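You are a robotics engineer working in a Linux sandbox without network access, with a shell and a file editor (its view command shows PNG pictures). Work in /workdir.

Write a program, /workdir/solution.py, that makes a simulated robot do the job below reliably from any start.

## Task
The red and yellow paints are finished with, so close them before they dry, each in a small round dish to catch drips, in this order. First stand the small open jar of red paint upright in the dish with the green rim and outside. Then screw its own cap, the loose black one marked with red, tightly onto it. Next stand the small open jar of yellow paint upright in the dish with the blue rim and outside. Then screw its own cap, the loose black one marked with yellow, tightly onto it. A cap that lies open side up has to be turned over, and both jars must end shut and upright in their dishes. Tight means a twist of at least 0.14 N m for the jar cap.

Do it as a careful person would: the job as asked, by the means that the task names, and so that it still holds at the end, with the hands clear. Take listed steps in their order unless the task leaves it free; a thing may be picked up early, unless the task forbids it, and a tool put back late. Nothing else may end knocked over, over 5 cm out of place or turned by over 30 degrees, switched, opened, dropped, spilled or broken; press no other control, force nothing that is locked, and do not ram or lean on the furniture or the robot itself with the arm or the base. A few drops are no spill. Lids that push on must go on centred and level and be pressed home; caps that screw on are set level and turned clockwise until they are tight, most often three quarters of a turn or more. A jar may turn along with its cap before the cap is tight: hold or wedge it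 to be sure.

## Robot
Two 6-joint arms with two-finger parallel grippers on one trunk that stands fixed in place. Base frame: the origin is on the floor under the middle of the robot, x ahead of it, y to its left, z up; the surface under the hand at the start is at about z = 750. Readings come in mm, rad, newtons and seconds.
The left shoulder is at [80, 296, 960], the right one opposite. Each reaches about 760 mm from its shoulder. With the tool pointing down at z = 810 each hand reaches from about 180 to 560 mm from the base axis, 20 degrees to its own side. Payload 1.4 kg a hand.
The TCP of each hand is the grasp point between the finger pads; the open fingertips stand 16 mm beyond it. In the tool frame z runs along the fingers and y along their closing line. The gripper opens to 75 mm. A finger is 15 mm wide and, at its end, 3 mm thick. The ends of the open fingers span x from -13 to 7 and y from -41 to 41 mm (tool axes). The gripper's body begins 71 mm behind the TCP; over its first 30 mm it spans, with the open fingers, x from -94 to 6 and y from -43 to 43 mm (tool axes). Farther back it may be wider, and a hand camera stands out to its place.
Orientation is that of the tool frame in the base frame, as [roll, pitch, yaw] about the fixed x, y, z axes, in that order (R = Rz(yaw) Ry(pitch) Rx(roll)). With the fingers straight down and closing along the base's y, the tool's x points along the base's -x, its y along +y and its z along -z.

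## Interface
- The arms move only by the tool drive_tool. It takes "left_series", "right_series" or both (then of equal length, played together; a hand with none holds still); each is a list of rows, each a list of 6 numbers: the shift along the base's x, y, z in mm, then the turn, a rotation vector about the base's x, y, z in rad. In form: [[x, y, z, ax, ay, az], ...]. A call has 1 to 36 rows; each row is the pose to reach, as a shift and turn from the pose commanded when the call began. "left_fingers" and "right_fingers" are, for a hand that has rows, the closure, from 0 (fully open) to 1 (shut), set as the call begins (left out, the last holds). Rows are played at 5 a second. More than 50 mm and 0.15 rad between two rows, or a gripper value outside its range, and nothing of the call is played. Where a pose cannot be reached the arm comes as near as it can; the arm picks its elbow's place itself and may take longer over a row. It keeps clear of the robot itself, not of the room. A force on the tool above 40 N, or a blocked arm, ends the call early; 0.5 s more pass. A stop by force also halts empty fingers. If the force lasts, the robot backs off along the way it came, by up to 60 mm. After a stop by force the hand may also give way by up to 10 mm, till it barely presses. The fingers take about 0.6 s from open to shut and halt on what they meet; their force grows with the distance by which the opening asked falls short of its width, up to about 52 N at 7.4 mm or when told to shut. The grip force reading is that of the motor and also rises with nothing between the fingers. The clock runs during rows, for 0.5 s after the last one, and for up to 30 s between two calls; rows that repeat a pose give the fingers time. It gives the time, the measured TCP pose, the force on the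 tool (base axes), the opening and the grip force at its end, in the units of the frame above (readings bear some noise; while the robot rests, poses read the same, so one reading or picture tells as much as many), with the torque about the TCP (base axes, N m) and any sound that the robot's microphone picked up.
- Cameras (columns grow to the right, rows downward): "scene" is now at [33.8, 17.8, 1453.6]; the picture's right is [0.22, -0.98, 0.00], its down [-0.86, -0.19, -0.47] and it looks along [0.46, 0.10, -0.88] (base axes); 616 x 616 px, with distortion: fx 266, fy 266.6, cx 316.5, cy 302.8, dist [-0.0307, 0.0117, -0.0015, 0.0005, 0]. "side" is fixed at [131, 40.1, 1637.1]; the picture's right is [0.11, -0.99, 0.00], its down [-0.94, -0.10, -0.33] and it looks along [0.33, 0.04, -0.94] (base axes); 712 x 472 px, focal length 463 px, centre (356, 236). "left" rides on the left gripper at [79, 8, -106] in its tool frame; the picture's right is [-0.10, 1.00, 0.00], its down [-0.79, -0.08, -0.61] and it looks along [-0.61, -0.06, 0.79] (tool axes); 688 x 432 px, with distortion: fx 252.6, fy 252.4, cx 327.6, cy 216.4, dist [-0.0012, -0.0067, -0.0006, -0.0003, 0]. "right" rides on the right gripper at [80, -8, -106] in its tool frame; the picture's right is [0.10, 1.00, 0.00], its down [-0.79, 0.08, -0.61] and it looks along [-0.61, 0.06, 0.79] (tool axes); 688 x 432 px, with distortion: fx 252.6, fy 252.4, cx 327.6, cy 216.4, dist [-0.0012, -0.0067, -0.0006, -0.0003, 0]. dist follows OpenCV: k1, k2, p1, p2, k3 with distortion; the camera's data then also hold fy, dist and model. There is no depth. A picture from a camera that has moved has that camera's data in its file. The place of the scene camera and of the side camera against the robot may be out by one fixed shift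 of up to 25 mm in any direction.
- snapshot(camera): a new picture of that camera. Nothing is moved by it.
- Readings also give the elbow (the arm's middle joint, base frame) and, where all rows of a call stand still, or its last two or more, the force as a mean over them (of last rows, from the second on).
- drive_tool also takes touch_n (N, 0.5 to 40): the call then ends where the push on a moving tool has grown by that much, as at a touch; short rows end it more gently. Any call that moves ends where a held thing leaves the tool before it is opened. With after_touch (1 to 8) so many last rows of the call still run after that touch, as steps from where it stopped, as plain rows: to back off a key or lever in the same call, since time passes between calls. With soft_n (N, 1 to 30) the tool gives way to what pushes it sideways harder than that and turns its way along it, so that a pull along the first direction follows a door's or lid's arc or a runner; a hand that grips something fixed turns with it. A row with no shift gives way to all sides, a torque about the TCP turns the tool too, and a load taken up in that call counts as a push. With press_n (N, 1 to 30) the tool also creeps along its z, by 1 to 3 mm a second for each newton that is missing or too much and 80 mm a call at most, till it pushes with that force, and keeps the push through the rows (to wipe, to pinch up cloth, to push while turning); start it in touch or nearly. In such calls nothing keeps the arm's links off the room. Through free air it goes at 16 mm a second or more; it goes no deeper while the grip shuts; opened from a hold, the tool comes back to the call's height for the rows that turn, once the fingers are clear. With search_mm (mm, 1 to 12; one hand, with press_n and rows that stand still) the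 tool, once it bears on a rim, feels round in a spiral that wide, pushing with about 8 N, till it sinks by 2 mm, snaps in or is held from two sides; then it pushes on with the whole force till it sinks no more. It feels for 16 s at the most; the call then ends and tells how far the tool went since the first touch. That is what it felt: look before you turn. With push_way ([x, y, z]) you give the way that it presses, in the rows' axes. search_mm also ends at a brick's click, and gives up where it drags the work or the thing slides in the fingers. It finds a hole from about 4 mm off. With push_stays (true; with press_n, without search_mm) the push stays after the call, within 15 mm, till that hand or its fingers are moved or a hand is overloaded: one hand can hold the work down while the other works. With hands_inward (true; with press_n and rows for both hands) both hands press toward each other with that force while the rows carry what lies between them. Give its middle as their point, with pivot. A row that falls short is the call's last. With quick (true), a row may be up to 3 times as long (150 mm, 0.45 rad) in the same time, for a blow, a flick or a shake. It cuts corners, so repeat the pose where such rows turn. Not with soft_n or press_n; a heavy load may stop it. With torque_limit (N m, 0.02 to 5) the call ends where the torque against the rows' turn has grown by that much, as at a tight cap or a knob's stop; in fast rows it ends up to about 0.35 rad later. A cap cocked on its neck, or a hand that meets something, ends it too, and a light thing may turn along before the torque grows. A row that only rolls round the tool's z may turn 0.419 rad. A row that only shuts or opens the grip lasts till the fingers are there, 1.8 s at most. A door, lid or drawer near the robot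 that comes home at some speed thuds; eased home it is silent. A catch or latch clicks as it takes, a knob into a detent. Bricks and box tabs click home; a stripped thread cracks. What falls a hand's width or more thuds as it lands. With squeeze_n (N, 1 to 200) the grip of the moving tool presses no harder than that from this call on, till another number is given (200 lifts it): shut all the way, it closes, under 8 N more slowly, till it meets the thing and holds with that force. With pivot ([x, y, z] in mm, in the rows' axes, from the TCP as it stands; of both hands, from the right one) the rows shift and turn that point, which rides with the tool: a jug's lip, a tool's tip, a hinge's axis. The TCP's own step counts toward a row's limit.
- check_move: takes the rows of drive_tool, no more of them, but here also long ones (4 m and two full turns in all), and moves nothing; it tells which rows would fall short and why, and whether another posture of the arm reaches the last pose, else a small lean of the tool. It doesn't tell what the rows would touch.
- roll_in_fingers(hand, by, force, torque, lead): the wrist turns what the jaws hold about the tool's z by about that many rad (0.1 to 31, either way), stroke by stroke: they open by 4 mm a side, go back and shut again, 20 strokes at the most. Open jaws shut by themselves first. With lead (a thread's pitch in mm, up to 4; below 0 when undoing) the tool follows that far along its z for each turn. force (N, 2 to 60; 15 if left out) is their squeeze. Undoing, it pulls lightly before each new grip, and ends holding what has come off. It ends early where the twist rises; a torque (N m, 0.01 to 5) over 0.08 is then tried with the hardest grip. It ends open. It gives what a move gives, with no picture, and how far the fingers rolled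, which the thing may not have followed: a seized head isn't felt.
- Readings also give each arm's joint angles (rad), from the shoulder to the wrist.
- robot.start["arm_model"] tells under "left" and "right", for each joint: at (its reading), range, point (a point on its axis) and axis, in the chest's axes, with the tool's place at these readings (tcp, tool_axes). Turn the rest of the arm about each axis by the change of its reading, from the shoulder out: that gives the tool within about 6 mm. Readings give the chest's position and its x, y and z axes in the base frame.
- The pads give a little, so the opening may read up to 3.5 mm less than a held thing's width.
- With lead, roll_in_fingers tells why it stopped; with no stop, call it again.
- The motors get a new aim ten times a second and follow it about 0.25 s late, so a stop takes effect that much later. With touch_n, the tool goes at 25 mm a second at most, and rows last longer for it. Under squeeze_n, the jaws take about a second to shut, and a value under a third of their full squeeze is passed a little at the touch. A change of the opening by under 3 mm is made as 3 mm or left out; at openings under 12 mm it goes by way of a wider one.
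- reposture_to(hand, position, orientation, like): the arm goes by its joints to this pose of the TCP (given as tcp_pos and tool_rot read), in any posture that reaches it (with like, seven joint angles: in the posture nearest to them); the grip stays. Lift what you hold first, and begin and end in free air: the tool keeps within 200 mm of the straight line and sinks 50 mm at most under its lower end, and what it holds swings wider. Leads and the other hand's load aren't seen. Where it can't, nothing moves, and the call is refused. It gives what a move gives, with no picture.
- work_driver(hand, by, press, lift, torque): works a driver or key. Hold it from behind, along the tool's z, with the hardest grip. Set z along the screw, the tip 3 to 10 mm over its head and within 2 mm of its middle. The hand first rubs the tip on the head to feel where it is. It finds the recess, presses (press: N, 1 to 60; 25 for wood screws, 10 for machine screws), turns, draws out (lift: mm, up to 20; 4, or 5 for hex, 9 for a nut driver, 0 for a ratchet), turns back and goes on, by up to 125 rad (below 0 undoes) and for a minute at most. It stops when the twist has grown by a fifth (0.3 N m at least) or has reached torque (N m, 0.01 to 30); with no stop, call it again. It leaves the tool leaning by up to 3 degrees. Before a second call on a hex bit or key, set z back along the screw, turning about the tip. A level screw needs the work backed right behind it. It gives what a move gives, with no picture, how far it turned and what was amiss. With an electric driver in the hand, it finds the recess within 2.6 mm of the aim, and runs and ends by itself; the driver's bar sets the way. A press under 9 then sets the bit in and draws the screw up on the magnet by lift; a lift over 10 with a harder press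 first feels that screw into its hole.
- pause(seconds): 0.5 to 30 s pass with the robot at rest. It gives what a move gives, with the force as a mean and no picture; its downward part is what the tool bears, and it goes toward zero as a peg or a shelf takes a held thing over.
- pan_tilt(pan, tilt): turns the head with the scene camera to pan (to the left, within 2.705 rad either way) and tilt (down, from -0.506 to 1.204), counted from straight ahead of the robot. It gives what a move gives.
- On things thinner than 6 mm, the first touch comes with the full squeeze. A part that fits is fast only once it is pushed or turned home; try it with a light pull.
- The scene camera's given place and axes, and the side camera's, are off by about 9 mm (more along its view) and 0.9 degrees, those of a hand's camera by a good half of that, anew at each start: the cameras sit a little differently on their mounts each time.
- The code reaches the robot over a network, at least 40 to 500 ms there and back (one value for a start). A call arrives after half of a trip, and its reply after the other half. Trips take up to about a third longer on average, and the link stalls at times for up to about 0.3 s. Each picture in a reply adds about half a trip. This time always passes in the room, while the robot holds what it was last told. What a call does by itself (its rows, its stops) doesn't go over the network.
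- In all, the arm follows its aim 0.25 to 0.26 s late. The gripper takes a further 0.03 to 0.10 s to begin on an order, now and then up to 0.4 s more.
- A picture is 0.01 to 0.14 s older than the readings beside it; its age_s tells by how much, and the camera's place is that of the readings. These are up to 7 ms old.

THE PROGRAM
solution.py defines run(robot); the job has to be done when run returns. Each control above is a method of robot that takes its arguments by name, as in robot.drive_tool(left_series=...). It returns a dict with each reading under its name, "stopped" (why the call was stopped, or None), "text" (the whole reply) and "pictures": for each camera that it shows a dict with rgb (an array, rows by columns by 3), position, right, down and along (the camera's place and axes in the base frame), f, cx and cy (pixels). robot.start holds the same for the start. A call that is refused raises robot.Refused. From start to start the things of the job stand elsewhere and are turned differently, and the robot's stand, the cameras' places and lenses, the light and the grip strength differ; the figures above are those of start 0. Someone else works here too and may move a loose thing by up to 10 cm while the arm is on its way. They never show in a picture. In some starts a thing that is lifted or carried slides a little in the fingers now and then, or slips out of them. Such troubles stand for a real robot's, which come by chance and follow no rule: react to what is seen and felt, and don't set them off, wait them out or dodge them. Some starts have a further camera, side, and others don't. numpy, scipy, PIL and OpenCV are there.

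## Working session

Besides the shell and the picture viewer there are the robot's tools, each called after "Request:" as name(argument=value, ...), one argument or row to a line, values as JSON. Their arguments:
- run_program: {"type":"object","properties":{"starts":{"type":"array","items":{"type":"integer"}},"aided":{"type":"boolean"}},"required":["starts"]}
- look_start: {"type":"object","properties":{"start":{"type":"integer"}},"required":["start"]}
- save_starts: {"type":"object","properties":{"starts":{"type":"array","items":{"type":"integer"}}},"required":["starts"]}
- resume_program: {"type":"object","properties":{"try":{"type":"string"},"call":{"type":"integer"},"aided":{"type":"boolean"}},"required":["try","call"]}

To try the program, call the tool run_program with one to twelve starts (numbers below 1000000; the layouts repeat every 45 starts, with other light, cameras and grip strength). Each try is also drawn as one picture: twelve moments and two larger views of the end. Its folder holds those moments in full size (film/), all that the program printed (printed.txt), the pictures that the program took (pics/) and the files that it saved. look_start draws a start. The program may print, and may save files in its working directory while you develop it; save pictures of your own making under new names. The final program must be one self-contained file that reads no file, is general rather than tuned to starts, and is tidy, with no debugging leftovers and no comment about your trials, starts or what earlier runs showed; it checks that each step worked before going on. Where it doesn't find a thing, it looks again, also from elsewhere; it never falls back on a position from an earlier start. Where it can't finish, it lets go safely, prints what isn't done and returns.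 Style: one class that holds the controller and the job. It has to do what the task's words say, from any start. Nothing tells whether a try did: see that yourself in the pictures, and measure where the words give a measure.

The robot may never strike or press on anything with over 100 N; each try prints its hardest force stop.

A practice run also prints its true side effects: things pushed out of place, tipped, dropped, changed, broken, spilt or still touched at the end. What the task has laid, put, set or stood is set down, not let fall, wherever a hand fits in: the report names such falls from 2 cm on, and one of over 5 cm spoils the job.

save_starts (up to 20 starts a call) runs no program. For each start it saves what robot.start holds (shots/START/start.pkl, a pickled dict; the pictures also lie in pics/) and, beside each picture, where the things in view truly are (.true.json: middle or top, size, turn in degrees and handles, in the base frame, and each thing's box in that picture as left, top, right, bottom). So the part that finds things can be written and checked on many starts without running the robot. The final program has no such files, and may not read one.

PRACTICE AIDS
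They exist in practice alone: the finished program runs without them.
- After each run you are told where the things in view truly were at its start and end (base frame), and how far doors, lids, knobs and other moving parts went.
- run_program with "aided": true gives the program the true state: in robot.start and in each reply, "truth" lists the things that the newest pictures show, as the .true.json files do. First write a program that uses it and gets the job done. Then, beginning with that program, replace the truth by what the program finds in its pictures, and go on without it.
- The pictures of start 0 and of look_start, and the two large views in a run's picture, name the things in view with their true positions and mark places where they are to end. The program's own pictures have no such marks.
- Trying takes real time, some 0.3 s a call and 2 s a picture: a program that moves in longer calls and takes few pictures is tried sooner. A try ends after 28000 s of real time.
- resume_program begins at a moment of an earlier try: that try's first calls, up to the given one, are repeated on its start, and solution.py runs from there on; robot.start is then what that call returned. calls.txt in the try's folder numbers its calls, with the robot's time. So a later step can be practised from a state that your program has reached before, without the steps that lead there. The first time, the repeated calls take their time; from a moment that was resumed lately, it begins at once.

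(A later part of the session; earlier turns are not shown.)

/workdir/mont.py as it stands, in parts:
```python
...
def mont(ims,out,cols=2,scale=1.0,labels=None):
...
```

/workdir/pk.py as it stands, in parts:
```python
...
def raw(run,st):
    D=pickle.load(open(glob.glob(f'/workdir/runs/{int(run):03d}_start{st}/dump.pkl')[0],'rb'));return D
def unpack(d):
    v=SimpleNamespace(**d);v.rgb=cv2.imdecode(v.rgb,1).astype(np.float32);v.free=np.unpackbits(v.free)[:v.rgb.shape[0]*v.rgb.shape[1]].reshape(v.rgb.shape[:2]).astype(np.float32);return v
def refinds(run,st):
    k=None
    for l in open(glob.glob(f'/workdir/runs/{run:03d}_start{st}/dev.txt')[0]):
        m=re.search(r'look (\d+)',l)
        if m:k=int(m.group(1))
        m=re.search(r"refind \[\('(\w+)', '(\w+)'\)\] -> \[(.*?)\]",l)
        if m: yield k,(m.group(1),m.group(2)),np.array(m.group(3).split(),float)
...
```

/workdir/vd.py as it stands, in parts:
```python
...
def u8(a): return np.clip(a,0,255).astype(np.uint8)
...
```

```bash
cd /workdir; for s in 1 2; do echo == $s; awk '/plan_grip \[\(.jar., .yellow/{f=1} f' runs/025_start$s/dev.txt | grep -v "find_within" | sed 's/np.float64//g' | cut -c1-170 | head -18; done; cat > /tmp/a.py <<'E'
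from pk import *
ims=[];lab=[]
for st in (1,2):
  D=raw(25,st)
  for k,n,foot in refinds(25,st):
    if n==('dish','blue'):
        t0=D['views'][k]['time']
        for j in (k-1,k,k+1):
            v=unpack(D['views'][j]);ims.append(u8(v.rgb)[::-1,::-1][100:,140:540]);lab.append(f'{st} {j}')
            print(st,j,v.time,v.width,[(t['name'],t['centre'],t['tilt']) for t in v.truth or [] if np.linalg.norm(np.array(t['centre'])[:2]-foot[:2])<40])
        for t in D['trk']:
            if t0-10<t['t']<t0+26: print(t['t'],t['hand'],t['q'].round(2),((t['aim']-t['q'])*1000).round(),t['pose'][0].round(1),np.degrees(np.arccos(-t['pose'][1][2,2])).round(1),t['F'],t['w'])
        break
mont(ims,'v/a.png',3,1.4,lab)
E
./py /tmp/a.py
```

```text
== 1
 399.7 plan_grip [('jar', 'yellow'), (0, 15, 25, 35, 40, 45, 50), ('dish', 'blue')] -> ['right', (-0.09635086459420517), (0.7853981633974483)] cpu 4.0
 415.8   look 44 right spots 9 6 d [ 0.4  -3.28 -0.63] [-0.36  0.31  0.21]
 415.8 refind [('jar', 'yellow')] -> [648.21 -93.98 750.  ] cpu 0.0
 418.4   look 45 right spots 4 3 d [ 1.05 -0.92  0.11] [-0.1  -0.04 -0.03]
 418.4 refind [('jar', 'yellow')] -> [647.76 -94.04 750.  ] cpu 0.0
 425.2 pick [('jar', 'yellow'), 'right', (-0.09635086459420517), (0.7853981633974483)] -> None cpu 0.4
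 433.3   look 46 right spots 15 13 d [ 1.22 -2.79 -5.17] [-0.52  0.41  0.33]
 433.3 refind [('dish', 'blue')] -> [ 322.01 -153.76  750.  ] cpu 0.1
 451.6 lower ['right', array([ 322.01, -153.76,  758.  ])] -> 809.1699194195816 cpu 0.1
 454.4   TEXT ['heard: thud']
 457.0   look 47 right spots 21 20 d [-1.21 -1.76 -4.54] [-0.47  0.46  0.22]
 457.0 refind [('jar', 'yellow')] -> [ 312.73 -153.37  758.  ] cpu 0.1
 457.0 stand_in_dish [('jar', 'yellow'), ('dish', 'blue')] -> None cpu 6.0
 457.0 plan_screwing [('jar', 'yellow'), ('dish', 'blue')] -> namespace(hand='right', lean=(0.0), first=(1.92180349620417), last=(-0.8707233069867573)) cpu 0.5
 457.0 plan_grip [('cap', 'yellow'), (30, 35, 40, 45)] -> ['left', (-0.3405784022486104), (0.7853981633974483)] cpu 3.3
 473.4   look 48 left spots 6 6 d [-0.46  1.77 -1.19] [-0.07  0.22  0.  ]
 473.4 refind [('cap', 'yellow')] -> [659.68  26.58 750.  ] cpu 0.0
 476.5   look 49 left spots 1 1 d [0. 0. 0.] [0. 0. 0.]
== 2
 451.6 plan_grip [('jar', 'yellow'), (0, 15, 25, 35, 40, 45, 50), ('dish', 'blue')] -> ['right', (0.10721859101047532), (0.7853981633974483)] cpu 3.3
 468.3   look 44 right spots 8 8 d [ 0.54 -0.98 -0.61] [-0.12  0.12  0.07]
 468.3 refind [('jar', 'yellow')] -> [657.14 -68.61 750.  ] cpu 0.0
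 480.5   look 45 right spots 4 4 d [ 0.56 -0.48 -0.82] [0.05 0.04 0.12]
 480.5 refind [('jar', 'yellow')] -> [657.17 -69.01 750.  ] cpu 0.0
 489.3 pick [('jar', 'yellow'), 'right', (0.10721859101047532), (0.7853981633974483)] -> None cpu 0.4
 498.2   look 46 right spots 14 13 d [ 0.76 -2.28 -1.54] [-0.35 -0.16  0.13]
 498.2 refind [('dish', 'blue')] -> [ 299.25 -138.25  750.  ] cpu 0.0
 520.7 lower ['right', array([ 299.25, -138.25,  758.  ])] -> 818.6185621214554 cpu 0.1
 523.9   TEXT ['heard: thud']
 526.9   look 47 right spots 23 22 d [-1.48 -0.86 -1.54] [-0.4  -0.18  0.07]
 526.9 SETBACK the yellow jar is not where it was
 530.9 SETBACK the right arm cannot reach along its way
 533.8 SETBACK the right arm cannot reach along its way
1 45 418.4 46.2 [('mixing dish', [331.0, -142.0, 765.0], 0)]
1 46 433.3 30.8 [('paint jar', [332.0, -144.0, 833.0], 1), ('mixing dish', [331.0, -142.0, 765.0], 0)]
1 47 457.0 45.9 [('paint jar', [333.0, -137.0, 774.0], 90), ('mixing dish', [332.0, -142.0, 765.0], 0)]
425.2 right [0.47 1.1  1.09 0.14 1.92 0.39] [  2. -14.   2.   0.  -1.   1.] [641.8 -93.1 777.1] 45.3 [0.1, -0.2, -0.1] 30.8
427.9 right [0.47 1.   1.01 0.33 1.91 0.39] [  3. -24.  -9.  -2.   2.   1.] [639.2 -94.4 839.9] 44.3 [0.2, -0.4, -3.0] 30.8
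433.3 right [ 0.77 -0.12  2.65 -0.11  2.05  0.57] [  2. -18.   6.  -2.   4.  -2.] [ 315.1 -153.9  846.6] 44.8 [2.5, 2.0, -0.4] 30.8
434.8 right [ 0.77 -0.12  2.66 -0.12  2.05  0.57] [  10.  171.   61. -228.   12.   10.] [ 314.7 -157.2  839.3] 44.4 [0.5, 0.6, 1.8] 30.8
437.0 right [ 0.77 -0.12  2.65 -0.09  2.05  0.58] [  12.  184.   76. -263.   16.   11.] [ 312.1 -159.   838.8] 43.4 [-1.0, -1.4, 2.0] 30.8
439.4 right [ 0.77 -0.13  2.65 -0.08  2.06  0.58] [  12.  194.   74. -270.   13.   11.] [ 310.  -161.2  837.6] 43.3 [-0.3, 0.2, 0.6] 30.8
441.6 right [ 0.77 -0.13  2.66 -0.08  2.05  0.57] [  17.  207.   69. -273.   18.   15.] [ 308.9 -163.4  837.5] 43.1 [0.1, 0.7, 1.5] 30.8
443.9 right [ 0.77 -0.14  2.66 -0.07  2.06  0.58] [  13.  211.   71. -281.   14.   14.] [ 307.7 -163.7  837.3] 43.0 [-0.1, 0.1, 1.2] 30.8
446.2 right [ 0.77 -0.13  2.66 -0.07  2.06  0.57] [  16.  209.   76. -287.   14.   16.] [ 308.1 -164.5  837.2] 42.9 [-0.2, 0.0, 1.8] 30.8
448.5 right [ 0.77 -0.14  2.66 -0.06  2.06  0.57] [  18.  214.   75. -290.   15.   21.] [ 307.8 -165.3  837.5] 42.8 [0.0, 1.5, 1.5] 30.8
451.6 right [ 0.77 -0.14  2.66 -0.06  2.06  0.57] [  19.  234.   80. -320.   15.   19.] [ 306.8 -166.3  836.5] 42.6 [0.0, 0.0, 1.9] 30.8
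452.9 right [ 0.76 -0.29  2.55  0.21  2.05  0.56] [  13.  151.  107. -271.   10.   14.] [ 303.4 -171.4  882.6] 41.8 [-1.1, 0.6, -2.9] 30.8
454.4 right [ 0.75 -0.29  2.55  0.21  2.05  0.56] [  15.  151.  108. -272.    9.   13.] [ 303.6 -171.7  882.9] 41.9 [-0.9, 1.6, -2.8] 45.9
457.0 right [ 0.91 -0.51  2.26  0.8   2.13  0.71] [  22.   12.  172. -189.   18.   26.] [ 258.4 -170.1  986.3] 42.4 [0.7, -1.0, -1.6] 45.9
2 45 480.5 46.2 [('mixing dish', [297.0, -137.0, 765.0], 0)]
2 46 498.2 30.3 [('paint jar', [299.0, -137.0, 838.0], 0), ('mixing dish', [297.0, -137.0, 765.0], 0)]
2 47 526.9 46.2 [('paint jar', [305.0, -130.0, 774.0], 90), ('mixing dish', [297.0, -137.0, 765.0], 0)]
489.3 right [0.43 1.15 1.01 0.2  1.78 0.22] [-1. 13. -4.  9.  1.  1.] [652.  -69.3 776.5] 45.4 [-3.5, -2.2, 1.9] 30.3
492.3 right [0.43 1.06 0.92 0.4  1.78 0.22] [ -1. -23.  -9.   1.   2.   2.] [649.2 -70.6 837.6] 44.2 [-0.9, 0.3, -2.3] 30.3
498.2 right [ 0.84 -0.14  2.65  0.03  2.12  0.67] [ 4. -3. -1.  9. 12.  9.] [ 294.6 -136.8  848.8] 45.1 [3.0, 2.3, -0.6] 30.3
500.4 right [ 0.84 -0.14  2.65  0.03  2.12  0.67] [  11.  200.   62. -236.   17.   21.] [ 295.2 -139.1  847.3] 45.3 [2.6, 1.4, -1.5] 30.3
502.9 right [ 0.84 -0.15  2.66  0.05  2.12  0.68] [  11.  227.   66. -265.   16.   17.] [ 291.5 -142.8  847.6] 44.9 [-1.2, -0.4, 1.5] 30.3
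505.6 right [ 0.85 -0.16  2.66  0.07  2.13  0.69] [   9.  239.   70. -286.   11.   13.] [ 289.1 -145.4  847.2] 44.6 [0.3, -0.5, 1.8] 30.3
508.3 right [ 0.85 -0.16  2.65  0.09  2.13  0.69] [   7.  239.   79. -303.   11.   13.] [ 287.6 -145.8  846.5] 44.1 [-0.4, -0.2, 1.2] 30.3
511.1 right [ 0.85 -0.16  2.66  0.09  2.13  0.69] [   4.  245.   77. -307.    9.    9.] [ 286.5 -146.3  846.5] 44.1 [-1.2, -0.4, 1.1] 30.3
513.8 right [ 0.85 -0.15  2.66  0.08  2.13  0.69] [  -0.  242.   77. -303.    8.   10.] [ 287.3 -147.6  845.6] 44.1 [-0.3, -0.1, 0.8] 30.3
516.5 right [ 0.85 -0.16  2.66  0.09  2.14  0.69] [  -2.  244.   79. -310.    3.    4.] [ 286.7 -148.3  845.7] 44.1 [-0.4, 1.7, 0.5] 30.3
520.7 right [ 0.85 -0.17  2.67  0.09  2.13  0.69] [  -1.  276.   74. -333.   -2.    9.] [ 284.7 -149.   845.2] 43.9 [-0.1, 0.4, 0.8] 30.3
522.2 right [ 0.84 -0.34  2.56  0.36  2.12  0.68] [   6.  172.  111. -277.    5.   12.] [ 281.4 -153.3  895.8] 43.9 [0.3, 0.8, -3.1] 30.3
523.9 right [ 0.84 -0.34  2.55  0.36  2.12  0.68] [   7.  172.  116. -274.    6.   13.] [ 282.7 -151.9  897.5] 44.1 [-1.2, -1.3, -2.1] 46.2
```

View /workdir/v/a.png

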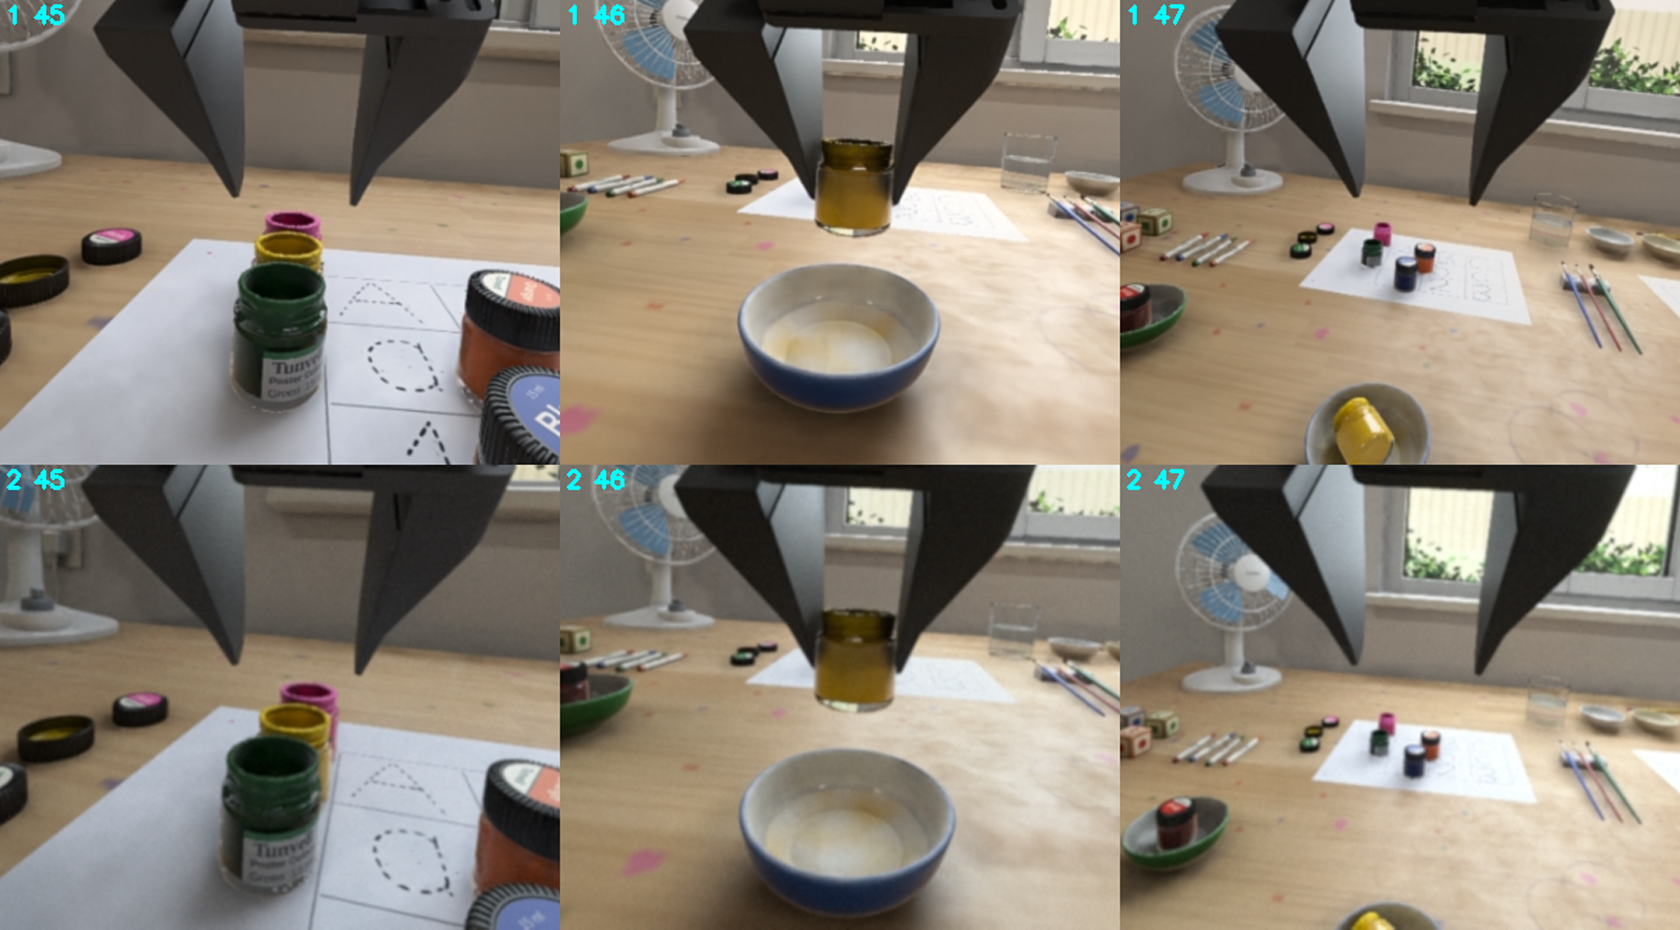

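```bash
cd /workdir && ls && wc -l src/*.py && cat mk.sh main.py ed.py && cat src/a_head.py
```

```text
__pycache__
ba.py
ba0.pkl
ba10.pkl
base.py
blob.py
blob_.py
cr.py
e1.py
e2.py
e3.py
e4.py
ed.py
feas.py
feas2.py
feas3.py
fing.py
fitk.py
fk2.py
ho.py
jr.py
kin.py
lab.py
lay.py
lg.sh
main.py
mk.sh
mont.py
off1.py
ortho.py
ov.py
pics
pj.py
pk.py
py
rect.py
runs
shots
solution.py
spots.py
src
src_old
start0
t1.py
t10.py
t11.py
t2.py
t3.py
t4.py
t5.py
t6.py
t7.py
t8.py
t9.py
tips.py
v
vd.py
  365 src/a_head.py
  226 src/b_arm.py
  307 src/c_see.py
  211 src/d_hold.py
   86 src/dev.py
  130 src/e_screw.py
   50 src/f_job.py
 1375 total
#!/bin/bash
cd /workdir; cat src/[a-f]_*.py src/dev.py $1 > solution.py; python3 -m py_compile solution.py
def run(robot):
    devrun(robot,lambda d:d.work())
def sub(f,a,b,n=1):
    f='/workdir/src/'+{'a':'a_head.py','b':'b_arm.py','c':'c_see.py','d':'d_hold.py','e':'e_screw.py','f':'f_job.py','dev':'dev.py'}[f]
    s=open(f).read();assert a in s,(f,a);open(f,'w').write(s.replace(a,b,n))
def cut(f,a,z,b):
    f='/workdir/src/'+{'a':'a_head.py','b':'b_arm.py','c':'c_see.py','d':'d_hold.py','e':'e_screw.py','f':'f_job.py','dev':'dev.py'}[f]
    s=open(f).read();i=s.index(a);j=s.index(z,i+1) if z else len(s);open(f,'w').write(s[:i]+b+s[j:])
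"""Stand the red and the yellow paint jar in their dishes and screw their caps on.

Lengths are in mm, angles in rad unless a name says degrees, all in the base frame.
The arms' readings are corrected with the paint spots on the table, which the
hand cameras map at the start and use as landmarks from then on.
"""
from contextlib import suppress
from functools import partial
from types import SimpleNamespace

import cv2
import numpy as np
from scipy import ndimage
from scipy.optimize import least_squares
from scipy.spatial.transform import Rotation

PAINTS = (("red", "green"), ("yellow", "blue"))     # paint and the colour of its dish
TRIES = 3
SIDE = {"left": 1.0, "right": -1.0}
JOINTS = [0, 1, 3, 4, 5, 6]
UP = np.array([0.0, 0.0, 1.0])

TABLE = 750.0
JAR_R, JAR_H, NECK_R, MOUTH_R, SHOULDER_H = 16.0, 36.0, 14.2, 12.0, 26.0
CAP_R, CAP_H, LABEL_R = 15.7, 11.7, 11.45
CAP_LOOSE, CAP_HOME = 29.7, 27.0                    # of the cap's rim over the jar's foot
DISH_R, DISH_H, DISH_FLOOR = 42.0, 30.0, 8.0

SIZES = {"jar": (JAR_R, JAR_H + 3), "cap": (CAP_R, CAP_H), "dish": (DISH_R, DISH_H)}
TIP_HEIGHT = {"jar": 11.0, "cap": 2.0}              # of the fingertips over the foot of what they hold

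OPEN, AJAR = 75.0, 46.0
LIGHT_PUSH, HARD_PUSH = 5.0, 32.0                   # N on the cap, which keep the jar from turning along
HOVER = 70.0
GRIP = np.array([0.0, 0.0, 9.0])                    # a held thing's axis runs through this point of the tool
FINGER_MARK = np.array([6.6, 38.5, 8.3])            # where an open finger looks 10 px wide
ELBOW_BEND = 0.68                                   # any straighter, and friction reads as a large force
PLAY = np.array([3.0, 14.0, 7.0, 5.0, 4.0, 4.0]) * 1e-3      # lag of each joint by friction
STIFFNESS = np.array([70.0, 65.0, 68.0, 9.5, 9.5, 9.0])       # N m a rad
STEP = np.array([1.2, 1.5, 2.0, 2.5, 2.5, 6.0]) * 1e-3        # least joint move worth asking for

# x, y (towards the hand's own side), z, heading and lean in degrees
SURVEY = ((330, 200, 950, 0, 0), (400, 160, 890, 45, 0), (380, 120, 900, -70, 0),
          (450, 70, 900, -60, 30), (560, 40, 890, -5, 40), (540, 130, 900, -20, 25))
PARK = (230, 400, 980, 0, 0)
# Hooking a cap onto the neck: its tilt in degrees, and how far the lowest point of its rim is outside of
# the neck and under the neck's top. The light jar is drawn along and so centres itself in the cap.
HOOK = ((20, 4, -4), (20, 4, 3), (20, -0.5, 3.3), (11, -2, 3.6), (4, -3, 4), (0, -2.5, 5.5), (0, -2, 11))
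POSTURES = {"down": (0.4, 0.8, 1.6, 0.4, 1.57, 0.0), "give": (0.2, 1.1, 1.2, 1.0, 0.55, 1.4),
            "take": (0.45, 1.0, 1.75, -0.9, 0.7, 1.35)}


class Setback(Exception):
    """A step did not work out; it may be tried again."""


# ---------------------------------------------------------------- geometry

def turn(vector):
    return Rotation.from_rotvec(vector).as_matrix()


def turn_between(to, start):
    return Rotation.from_matrix(to @ start.T).as_rotvec()


def unit(v):
    return v / np.linalg.norm(v, axis=-1, keepdims=True)


def wrap(angle):
    return (angle + np.pi) % (2 * np.pi) - np.pi


def ramp(x, zero, one):
    return np.clip((x - zero) / (one - zero), 0, 1)


def tool_turn(heading, lean=0.0):
    """Fingers down, then leaning towards the heading, with the camera behind them."""
    return turn(heading * UP) @ turn([0, -lean, 0]) @ np.diag([-1.0, 1.0, -1.0])


def grip_pose(foot, heading, lean, tip_height):
    """The tool's pose for holding an upright thing that stands on this foot."""
    R = tool_turn(heading, lean)
    return foot + (tip_height + 7 * (np.sin(lean) + np.cos(lean))) * UP - R @ GRIP, R


def ring(radius, height, first=0, last=345, count=24):
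    a = np.radians(np.linspace(first, last, count))
    return np.c_[radius * np.cos(a), radius * np.sin(a), np.full(count, float(height))]


def square(middle, half):
    return middle[0] + np.array([-half, half + 1]), middle[1] + np.array([-half, half + 1])


def finger_points(width):
    """Points on the outside of both fingers, in the tool frame."""
    points = []
    for z, back, thick in ((16, -8, 2), (8, -16, 3.5), (0, -24, 5), (-8, -32, 7), (-16, -40, 9),
                           (-28, -56, 15), (-42, -86, 26)):
        points += [[x, side * (width / 2 + t), z] for x in np.linspace(7, back, 4)
                   for t in (0, thick) for side in (1, -1)]
    return np.array(points)


def hand_points(width, camera):
    """Points on the outside of the whole hand, in the tool frame."""
    half = max(45, width / 2 + 28)
    body = [[x, y, z] for x in (7, -44, -94) for y in (-half, 0, half) for z in (-50, -75)]
    stalk = [[x, camera[1], -110] for x in (0, 20, 40, 60)]
    lens = [84, camera[1], -110] + 16 * np.r_[np.eye(3), -np.eye(3)]
    wrist = [ring(r, z, 0, 315, 8) + [-44, 0, 0] for r, z in ((30, -130), (45, -180), (45, -250))]
    return np.vstack([finger_points(width), body, stalk, lens, *wrist])


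def clearance(points, posts):
    """The distance from each point to the nearest of some upright posts (x, y, radius, top)."""
    beside = np.linalg.norm(points[:, None, :2] - posts[:, :2], axis=2) - posts[:, 2]
    return np.maximum(beside, points[:, None, 2] - posts[:, 3]).min(1, initial=np.inf)


# ---------------------------------------------------------------- pictures

def make_view(camera, picture):
    axes = np.array([picture["right"], picture["down"], picture["along"]]).T
    matrix = np.array([[picture["f"], 0, picture["cx"]],
                       [0, picture.get("fy", picture["f"]), picture["cy"]], [0, 0, 1.0]])
    rgb = picture["rgb"].astype(np.float32)
    return SimpleNamespace(camera=camera, rgb=cv2.GaussianBlur(rgb, (0, 0), 0.6), matrix=matrix,
                           dist=np.array(picture.get("dist", np.zeros(5)), float),
                           p=np.array(picture["position"], float),
                           R=Rotation.from_matrix(axes).as_matrix(),
                           free=np.ones(rgb.shape[:2], np.float32), maps=None, joints=None)


def project(view, points):
    c = (points - view.p) @ view.R
    depth = np.maximum(c[..., 2], 1e-3)
    x, y = c[..., 0] / depth, c[..., 1] / depth
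    k1, k2, p1, p2, k3 = view.dist
    r2 = np.minimum(x * x + y * y, 3.5)
    gain = 1 + r2 * (k1 + r2 * (k2 + r2 * k3))
    x, y = (x * gain + 2 * p1 * x * y + p2 * (r2 + 2 * x * x),
            y * gain + 2 * p2 * x * y + p1 * (r2 + 2 * y * y))
    m = view.matrix
    return np.stack([m[0, 2] + m[0, 0] * x, m[1, 2] + m[1, 1] * y], -1)


def sample(image, pixels):
    """The image at pixels of shape (rows, columns, 2); zero outside of it."""
    pixels = np.clip(pixels, -9, 9999).astype(np.float32)
    return cv2.remap(image, pixels[..., 0], pixels[..., 1], cv2.INTER_LINEAR)


def table_grid(step, xs=(150, 850), ys=(-480, 480)):
    x, y = np.meshgrid(np.arange(*xs, step), np.arange(*ys, step), indexing="ij")
    return np.dstack([x, y, np.full(x.shape, TABLE)])


def log_colour(rgb):
    """Red over green, green over blue and brightness, as logarithms."""
    log = np.log(rgb + 8)
    return np.stack([log[..., 0] - log[..., 1], log[..., 1] - log[..., 2], log.mean(-1)], -1)


def colour_maps(view):
    """How much each pixel looks like each colour, judged against the table's wood."""
    if view.maps is not None:
        return view.maps
    colour = log_colour(view.rgb)
    pixels = project(view, table_grid(8.0))
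    top = sample(colour, pixels)[sample(view.free, pixels) > 0.99]
    top = top[top[:, 2] > 4.3]
    wood = np.array([0.17, 0.25, 5.1])
    if len(top) > 50:
        warmth = top[:, 0] + top[:, 1]
        wood = np.median(top[warmth >= np.percentile(warmth, 45)], axis=0)
    a, b, light = np.moveaxis(colour - (wood - [0.17, 0.26, 0]).astype(np.float32), -1, 0)
    hue, strength = np.arctan2(b, a), np.hypot(a, b)

    def tint(middle, half, least):
        return ramp(np.abs(wrap(hue - middle)), half + 0.12, half) * ramp(strength, least, 1.5 * least)

    dark = ramp(light, -0.55, -1.05)
    off_wood = np.hypot(a - 0.55 * np.clip(0.55 * a + 0.84 * b, 0, 0.4),
                        b - 0.84 * np.clip(0.55 * a + 0.84 * b, 0, 0.4))
    maps = {"red": tint(0.03, 0.3, 0.35), "yellow": tint(1.42, 0.22, 0.38),
            "green": tint(2.6, 0.6, 0.1), "blue": tint(-2.1, 0.7, 0.06),
            "dark": dark, "black": dark * ramp(strength, 0.6, 0.4),
            "pale": ramp(strength, 0.26, 0.16) * (1 - dark),
            "wood": tint(0.98, 0.25, 0.15) * ramp(strength, 0.6, 0.5) * ramp(light, -0.8, -0.5),
            "thing": np.maximum(dark, ramp(off_wood, 0.08, 0.18))}
    view.maps = {name: m.astype(np.float32) for name, m in maps.items()}
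    return view.maps


def find_spots(view):
    """The paint spots in a view: their rays in the camera's axes, and their hues."""
    grid = table_grid(1.0, (120, 900), (-520, 520))
    pixels, way = project(view, grid), grid - view.p
    depth, drop = way @ view.R[:, 2], view.p[2] - TABLE
    usable = ((sample(view.free, pixels) > 0.99) & (depth > 10)
              & (depth ** 2 < 6 * view.matrix[0, 0] * drop) & (np.linalg.norm(way, axis=2) < 4.5 * drop))
    usable = cv2.erode(usable.astype(np.uint8), np.ones((25, 25)), borderValue=0) > 0
    colour = cv2.GaussianBlur(log_colour(sample(view.rgb, pixels)) * np.float32([1, 0.6, 0.25]), (0, 0), 1.5)
    ground = cv2.medianBlur(cv2.medianBlur(colour[::3, ::3].copy(), 5)[::2, ::2].copy(), 5)
    ground = cv2.warpAffine(cv2.GaussianBlur(ground, (0, 0), 0.6), np.float32([[6, 0, 0], [0, 6, 0]]),
                            colour.shape[1::-1], borderMode=cv2.BORDER_REPLICATE)
    odd = colour - ground
    size, chroma = np.linalg.norm(odd, axis=2), np.linalg.norm(odd[..., :2], axis=2)
    peaks = ((chroma == cv2.dilate(chroma, np.ones((9, 9)))) & (chroma > 0.03) & (chroma < 0.45)
             & usable & (ground[..., 2] > 1.0))
    across = np.mgrid[-12:13, -12:13]
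    places, hues = [], []
    for i, j in zip(*np.nonzero(peaks)):
        patch, peak = np.s_[i - 12:i + 13, j - 12:j + 13], chroma[i, j]
        share = odd[patch][..., :2] @ odd[i, j, :2] / peak ** 2
        labels = ndimage.label(share > 0.5)[0]
        spot = labels == labels[12, 12]
        if np.hypot(*across)[spot].max() > 11.5 or spot.sum() < 8:
            continue
        around = ndimage.binary_dilation(spot, iterations=7) & ~ndimage.binary_dilation(spot, iterations=4)
        if (np.percentile(size[patch][around], 85) > min(0.035, 0.55 * peak)
                or size[patch][spot].max() > 2 * peak + 0.02):
            continue
        weight = np.minimum(share - 0.5, 0.3) * spot
        places.append(grid[i, j] + [*((across * weight).sum((1, 2)) / weight.sum()), 0])
        hues.append(np.arctan2(odd[i, j, 1], odd[i, j, 0]))
    return unit(np.reshape(places, (-1, 3)) - view.p) @ view.R, np.array(hues)


def finger_mark(grey, guess):
    """The pixel in the middle of a dark fingertip where it is 10 px wide, or None."""
    u, v = np.round(guess).astype(int)
    patch = grey[v - 30:v + 35, u - 32:u + 33]
    labels = ndimage.label(patch < 0.5 * (np.percentile(patch, 3) + np.median(patch[:20])))[0]
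    if not labels[-1].any():
        return None
    finger = labels == np.bincount(labels[-1][labels[-1] > 0]).argmax()
    slope, cuts = np.gradient(patch, axis=1), []
    for row, line in enumerate(finger):
        columns = np.nonzero(line)[0]
        if 6 <= len(columns) <= 15 and columns[0] > 3 and columns[-1] < len(line) - 4:
            edges = []
            for first, sign in ((columns[0] - 2, -1), (columns[-1] - 1, 1)):
                k = first + np.argmax(sign * slope[row, first:first + 4])
                a, b, c = sign * slope[row, k - 1:k + 2]
                edges.append(k + 0.5 * (a - c) / min(a - 2 * b + c, -1e-6))
            cuts.append([row, edges[1] - edges[0], np.mean(edges)])
    if len(cuts) < 6:
        return None
    rows, widths, middles = np.array(cuts).T
    taper = np.polyfit(rows, widths, 1)
    if not 0.5 < taper[0] < 1.2 or np.std(widths - np.polyval(taper, rows)) > 0.5:
        return None
    row = (10 - taper[1]) / taper[0]
    return np.array([np.polyval(np.polyfit(rows, middles, 1), row) + u - 32, row + v - 30])


def facing(view, feet, points):
    """Points about each foot, with their x axis towards the camera."""
    ahead = unit((view.p - feet) * [1, 1, 0] + [1e-6, 0, 0])
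    return feet[:, None] + points @ np.stack([ahead, np.cross(UP, ahead), np.broadcast_to(UP, ahead.shape)], 1)


def probe(view, name, feet, points):
    """Mean of a colour map at points about each foot; nan where most are hidden or out of the picture."""
    pixels = project(view, facing(view, feet, points))
    free = sample(view.free, pixels)
    mean = (sample(colour_maps(view)[name], pixels) * free).sum(1) / np.maximum(free.sum(1), 1e-6)
    return np.where(free.mean(1) > 0.6, mean, np.nan)


def likeness(view, kind, colour, feet):
    """From 0 to 1: how much the view looks as if such a thing stood on each foot."""
    def share(name, *rings):
        return probe(view, name, feet, np.vstack(rings))

    if kind == "jar":
        rim = share(colour, ring(13, JAR_H), ring(10.5, JAR_H, 90, 270, 9), ring(14, JAR_H - 4, -60, 60, 7))
        beyond = share(colour, ring(18, JAR_H, 90, 270, 13))
        return rim * (1 - 0.8 * beyond) * (1 - share("black", ring(15, JAR_H - 9, -60, 60, 9)))
    if kind == "cap":
        wall = share("dark", ring(14.5, CAP_H), *(ring(CAP_R, h, -60, 60, 9) for h in (3, 7)))
        beyond = share("dark", ring(19.5, CAP_H, 90, 270, 13), ring(21, 0, -70, 70, 9))
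        top = share(colour, ring(3, CAP_H, 0, 300, 6), ring(7, CAP_H, 0, 330, 12), ring(10, CAP_H))
        black = share("black", ring(CAP_R, 6, -60, 60, 9))
        return wall * (1 - 0.8 * beyond) * ramp(top, 0.03, 0.3) * ramp(black, 0.1, 0.5)
    inside = share("pale", ring(37, DISH_H), ring(31, DISH_H))
    wall = np.nan_to_num(share(colour, ring(DISH_R - 0.5, DISH_H - 2, -75, 75, 15)))
    return inside * (1 - share("pale", ring(46, DISH_H)) * (1 - 0.7 * wall))


def joint_likeness(views, kind, colour, feet):
    """The likeness over all the views that show each foot."""
    scores = np.array([likeness(view, kind, colour, feet) for view in views])
    return np.nansum(scores, axis=0) / np.maximum(np.isfinite(scores).sum(0), 1)


def circle_edges(view, centre, axis, arcs):
    """Points and tangents of arcs (radius, height, first, last) about an axis; 0 degrees faces the camera."""
    side = unit(np.cross(axis, view.p - centre))
    axes = np.array([np.cross(side, axis), side, axis])
    points = np.vstack([ring(r, h, a, b, int((b - a) / 6) + 1) for r, h, a, b in arcs])
    return points @ axes, np.cross(UP, points) @ axes


def fit_edges(view, centre, points, tangents, ways, reach, darker=None):
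    """Slide a contour about a centre along the given ways till it lies on the picture's edges.

    darker is +1 or -1 for each point if its inner or outer side is known to be the darker.
    Returns the centre and the share of the contour that lies on an edge.
    """
    pixels = project(view, centre + points)
    along = unit(project(view, centre + points + 0.01 * tangents) - pixels)
    normals = np.c_[along[:, 1], -along[:, 0]]
    outward = project(view, centre + 1.05 * points) - pixels
    normals *= np.where((normals * outward).sum(1) < 0, -0.9, 0.9)[:, None]
    free = sample(view.free, pixels[None])[0]
    ways = np.array(ways, float)
    for span in (reach, reach / 4, reach / 16):
        steps = np.stack(np.meshgrid(*[np.linspace(-span, span, 13)] * len(ways)), -1).reshape(-1, len(ways))
        centres = centre + steps @ ways
        pixels = project(view, centres[:, None] + points)
        change = sample(view.rgb, pixels + normals) - sample(view.rgb, pixels - normals)
        edge = np.linalg.norm(change, axis=2) if darker is None else np.maximum(change.sum(2) * darker, 0) / 1.7
        scores = (np.sqrt(edge + 4) * free).sum(1)
        centre = centres[scores.argmax()]
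    return centre, ((edge[scores.argmax()] > 15) * free).sum() / len(free)


def sharpen(view, kind, foot):
    """The exact foot of a thing that stands near the given one."""
    level = np.eye(3)[:2]
    if kind == "jar":
        arcs = [(MOUTH_R, 0, 0, 354), (NECK_R, 0, 90, 270)]
        top = foot + JAR_H * UP
        return fit_edges(view, top, *circle_edges(view, top, UP, arcs), level, 3)[0] - JAR_H * UP
    if kind == "cap":
        arcs = [(CAP_R, CAP_H / 2, 85, 275), (CAP_R, -CAP_H / 2, -85, 85)]
        middle = foot + CAP_H / 2 * UP
        return fit_edges(view, middle, *circle_edges(view, middle, UP, arcs), level, 3, 1)[0] - CAP_H / 2 * UP
    top = foot + DISH_H * UP
    arcs = [(DISH_R - 1.5, 0, 0, 354), (DISH_R, 0, 90, 270)]
    return fit_edges(view, top, *circle_edges(view, top, UP, arcs), level, 4)[0] - DISH_H * UP


def shows_label(view, foot):
    """Whether the cap on this foot has its closed side up; else its dark inner wall shows at the far side."""
    def brightness(*rings):
        pixels = project(view, facing(view, foot[None], np.vstack(rings)))
        return np.median(sample(view.rgb, pixels).max(2))

    far = brightness(*(ring(radius, CAP_H, 150, 210, 7) for radius in (9, 10)))
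    return far > 0.6 * brightness(*(ring(radius, CAP_H, -90, 90, 13) for radius in (3, 6, 9)))


def bareness(views, feet):
    """From 0 to 1: how much of the table about each foot looks like bare wood."""
    disc = np.vstack([ring(6, 0, 0, 300, 6), ring(13, 0, 0, 330, 12), ring(20, 0)])
    shares = np.array([probe(view, "wood", feet, disc) for view in views])
    return np.nansum(shares, axis=0) / np.maximum(np.isfinite(shares).sum(0), 1)
```

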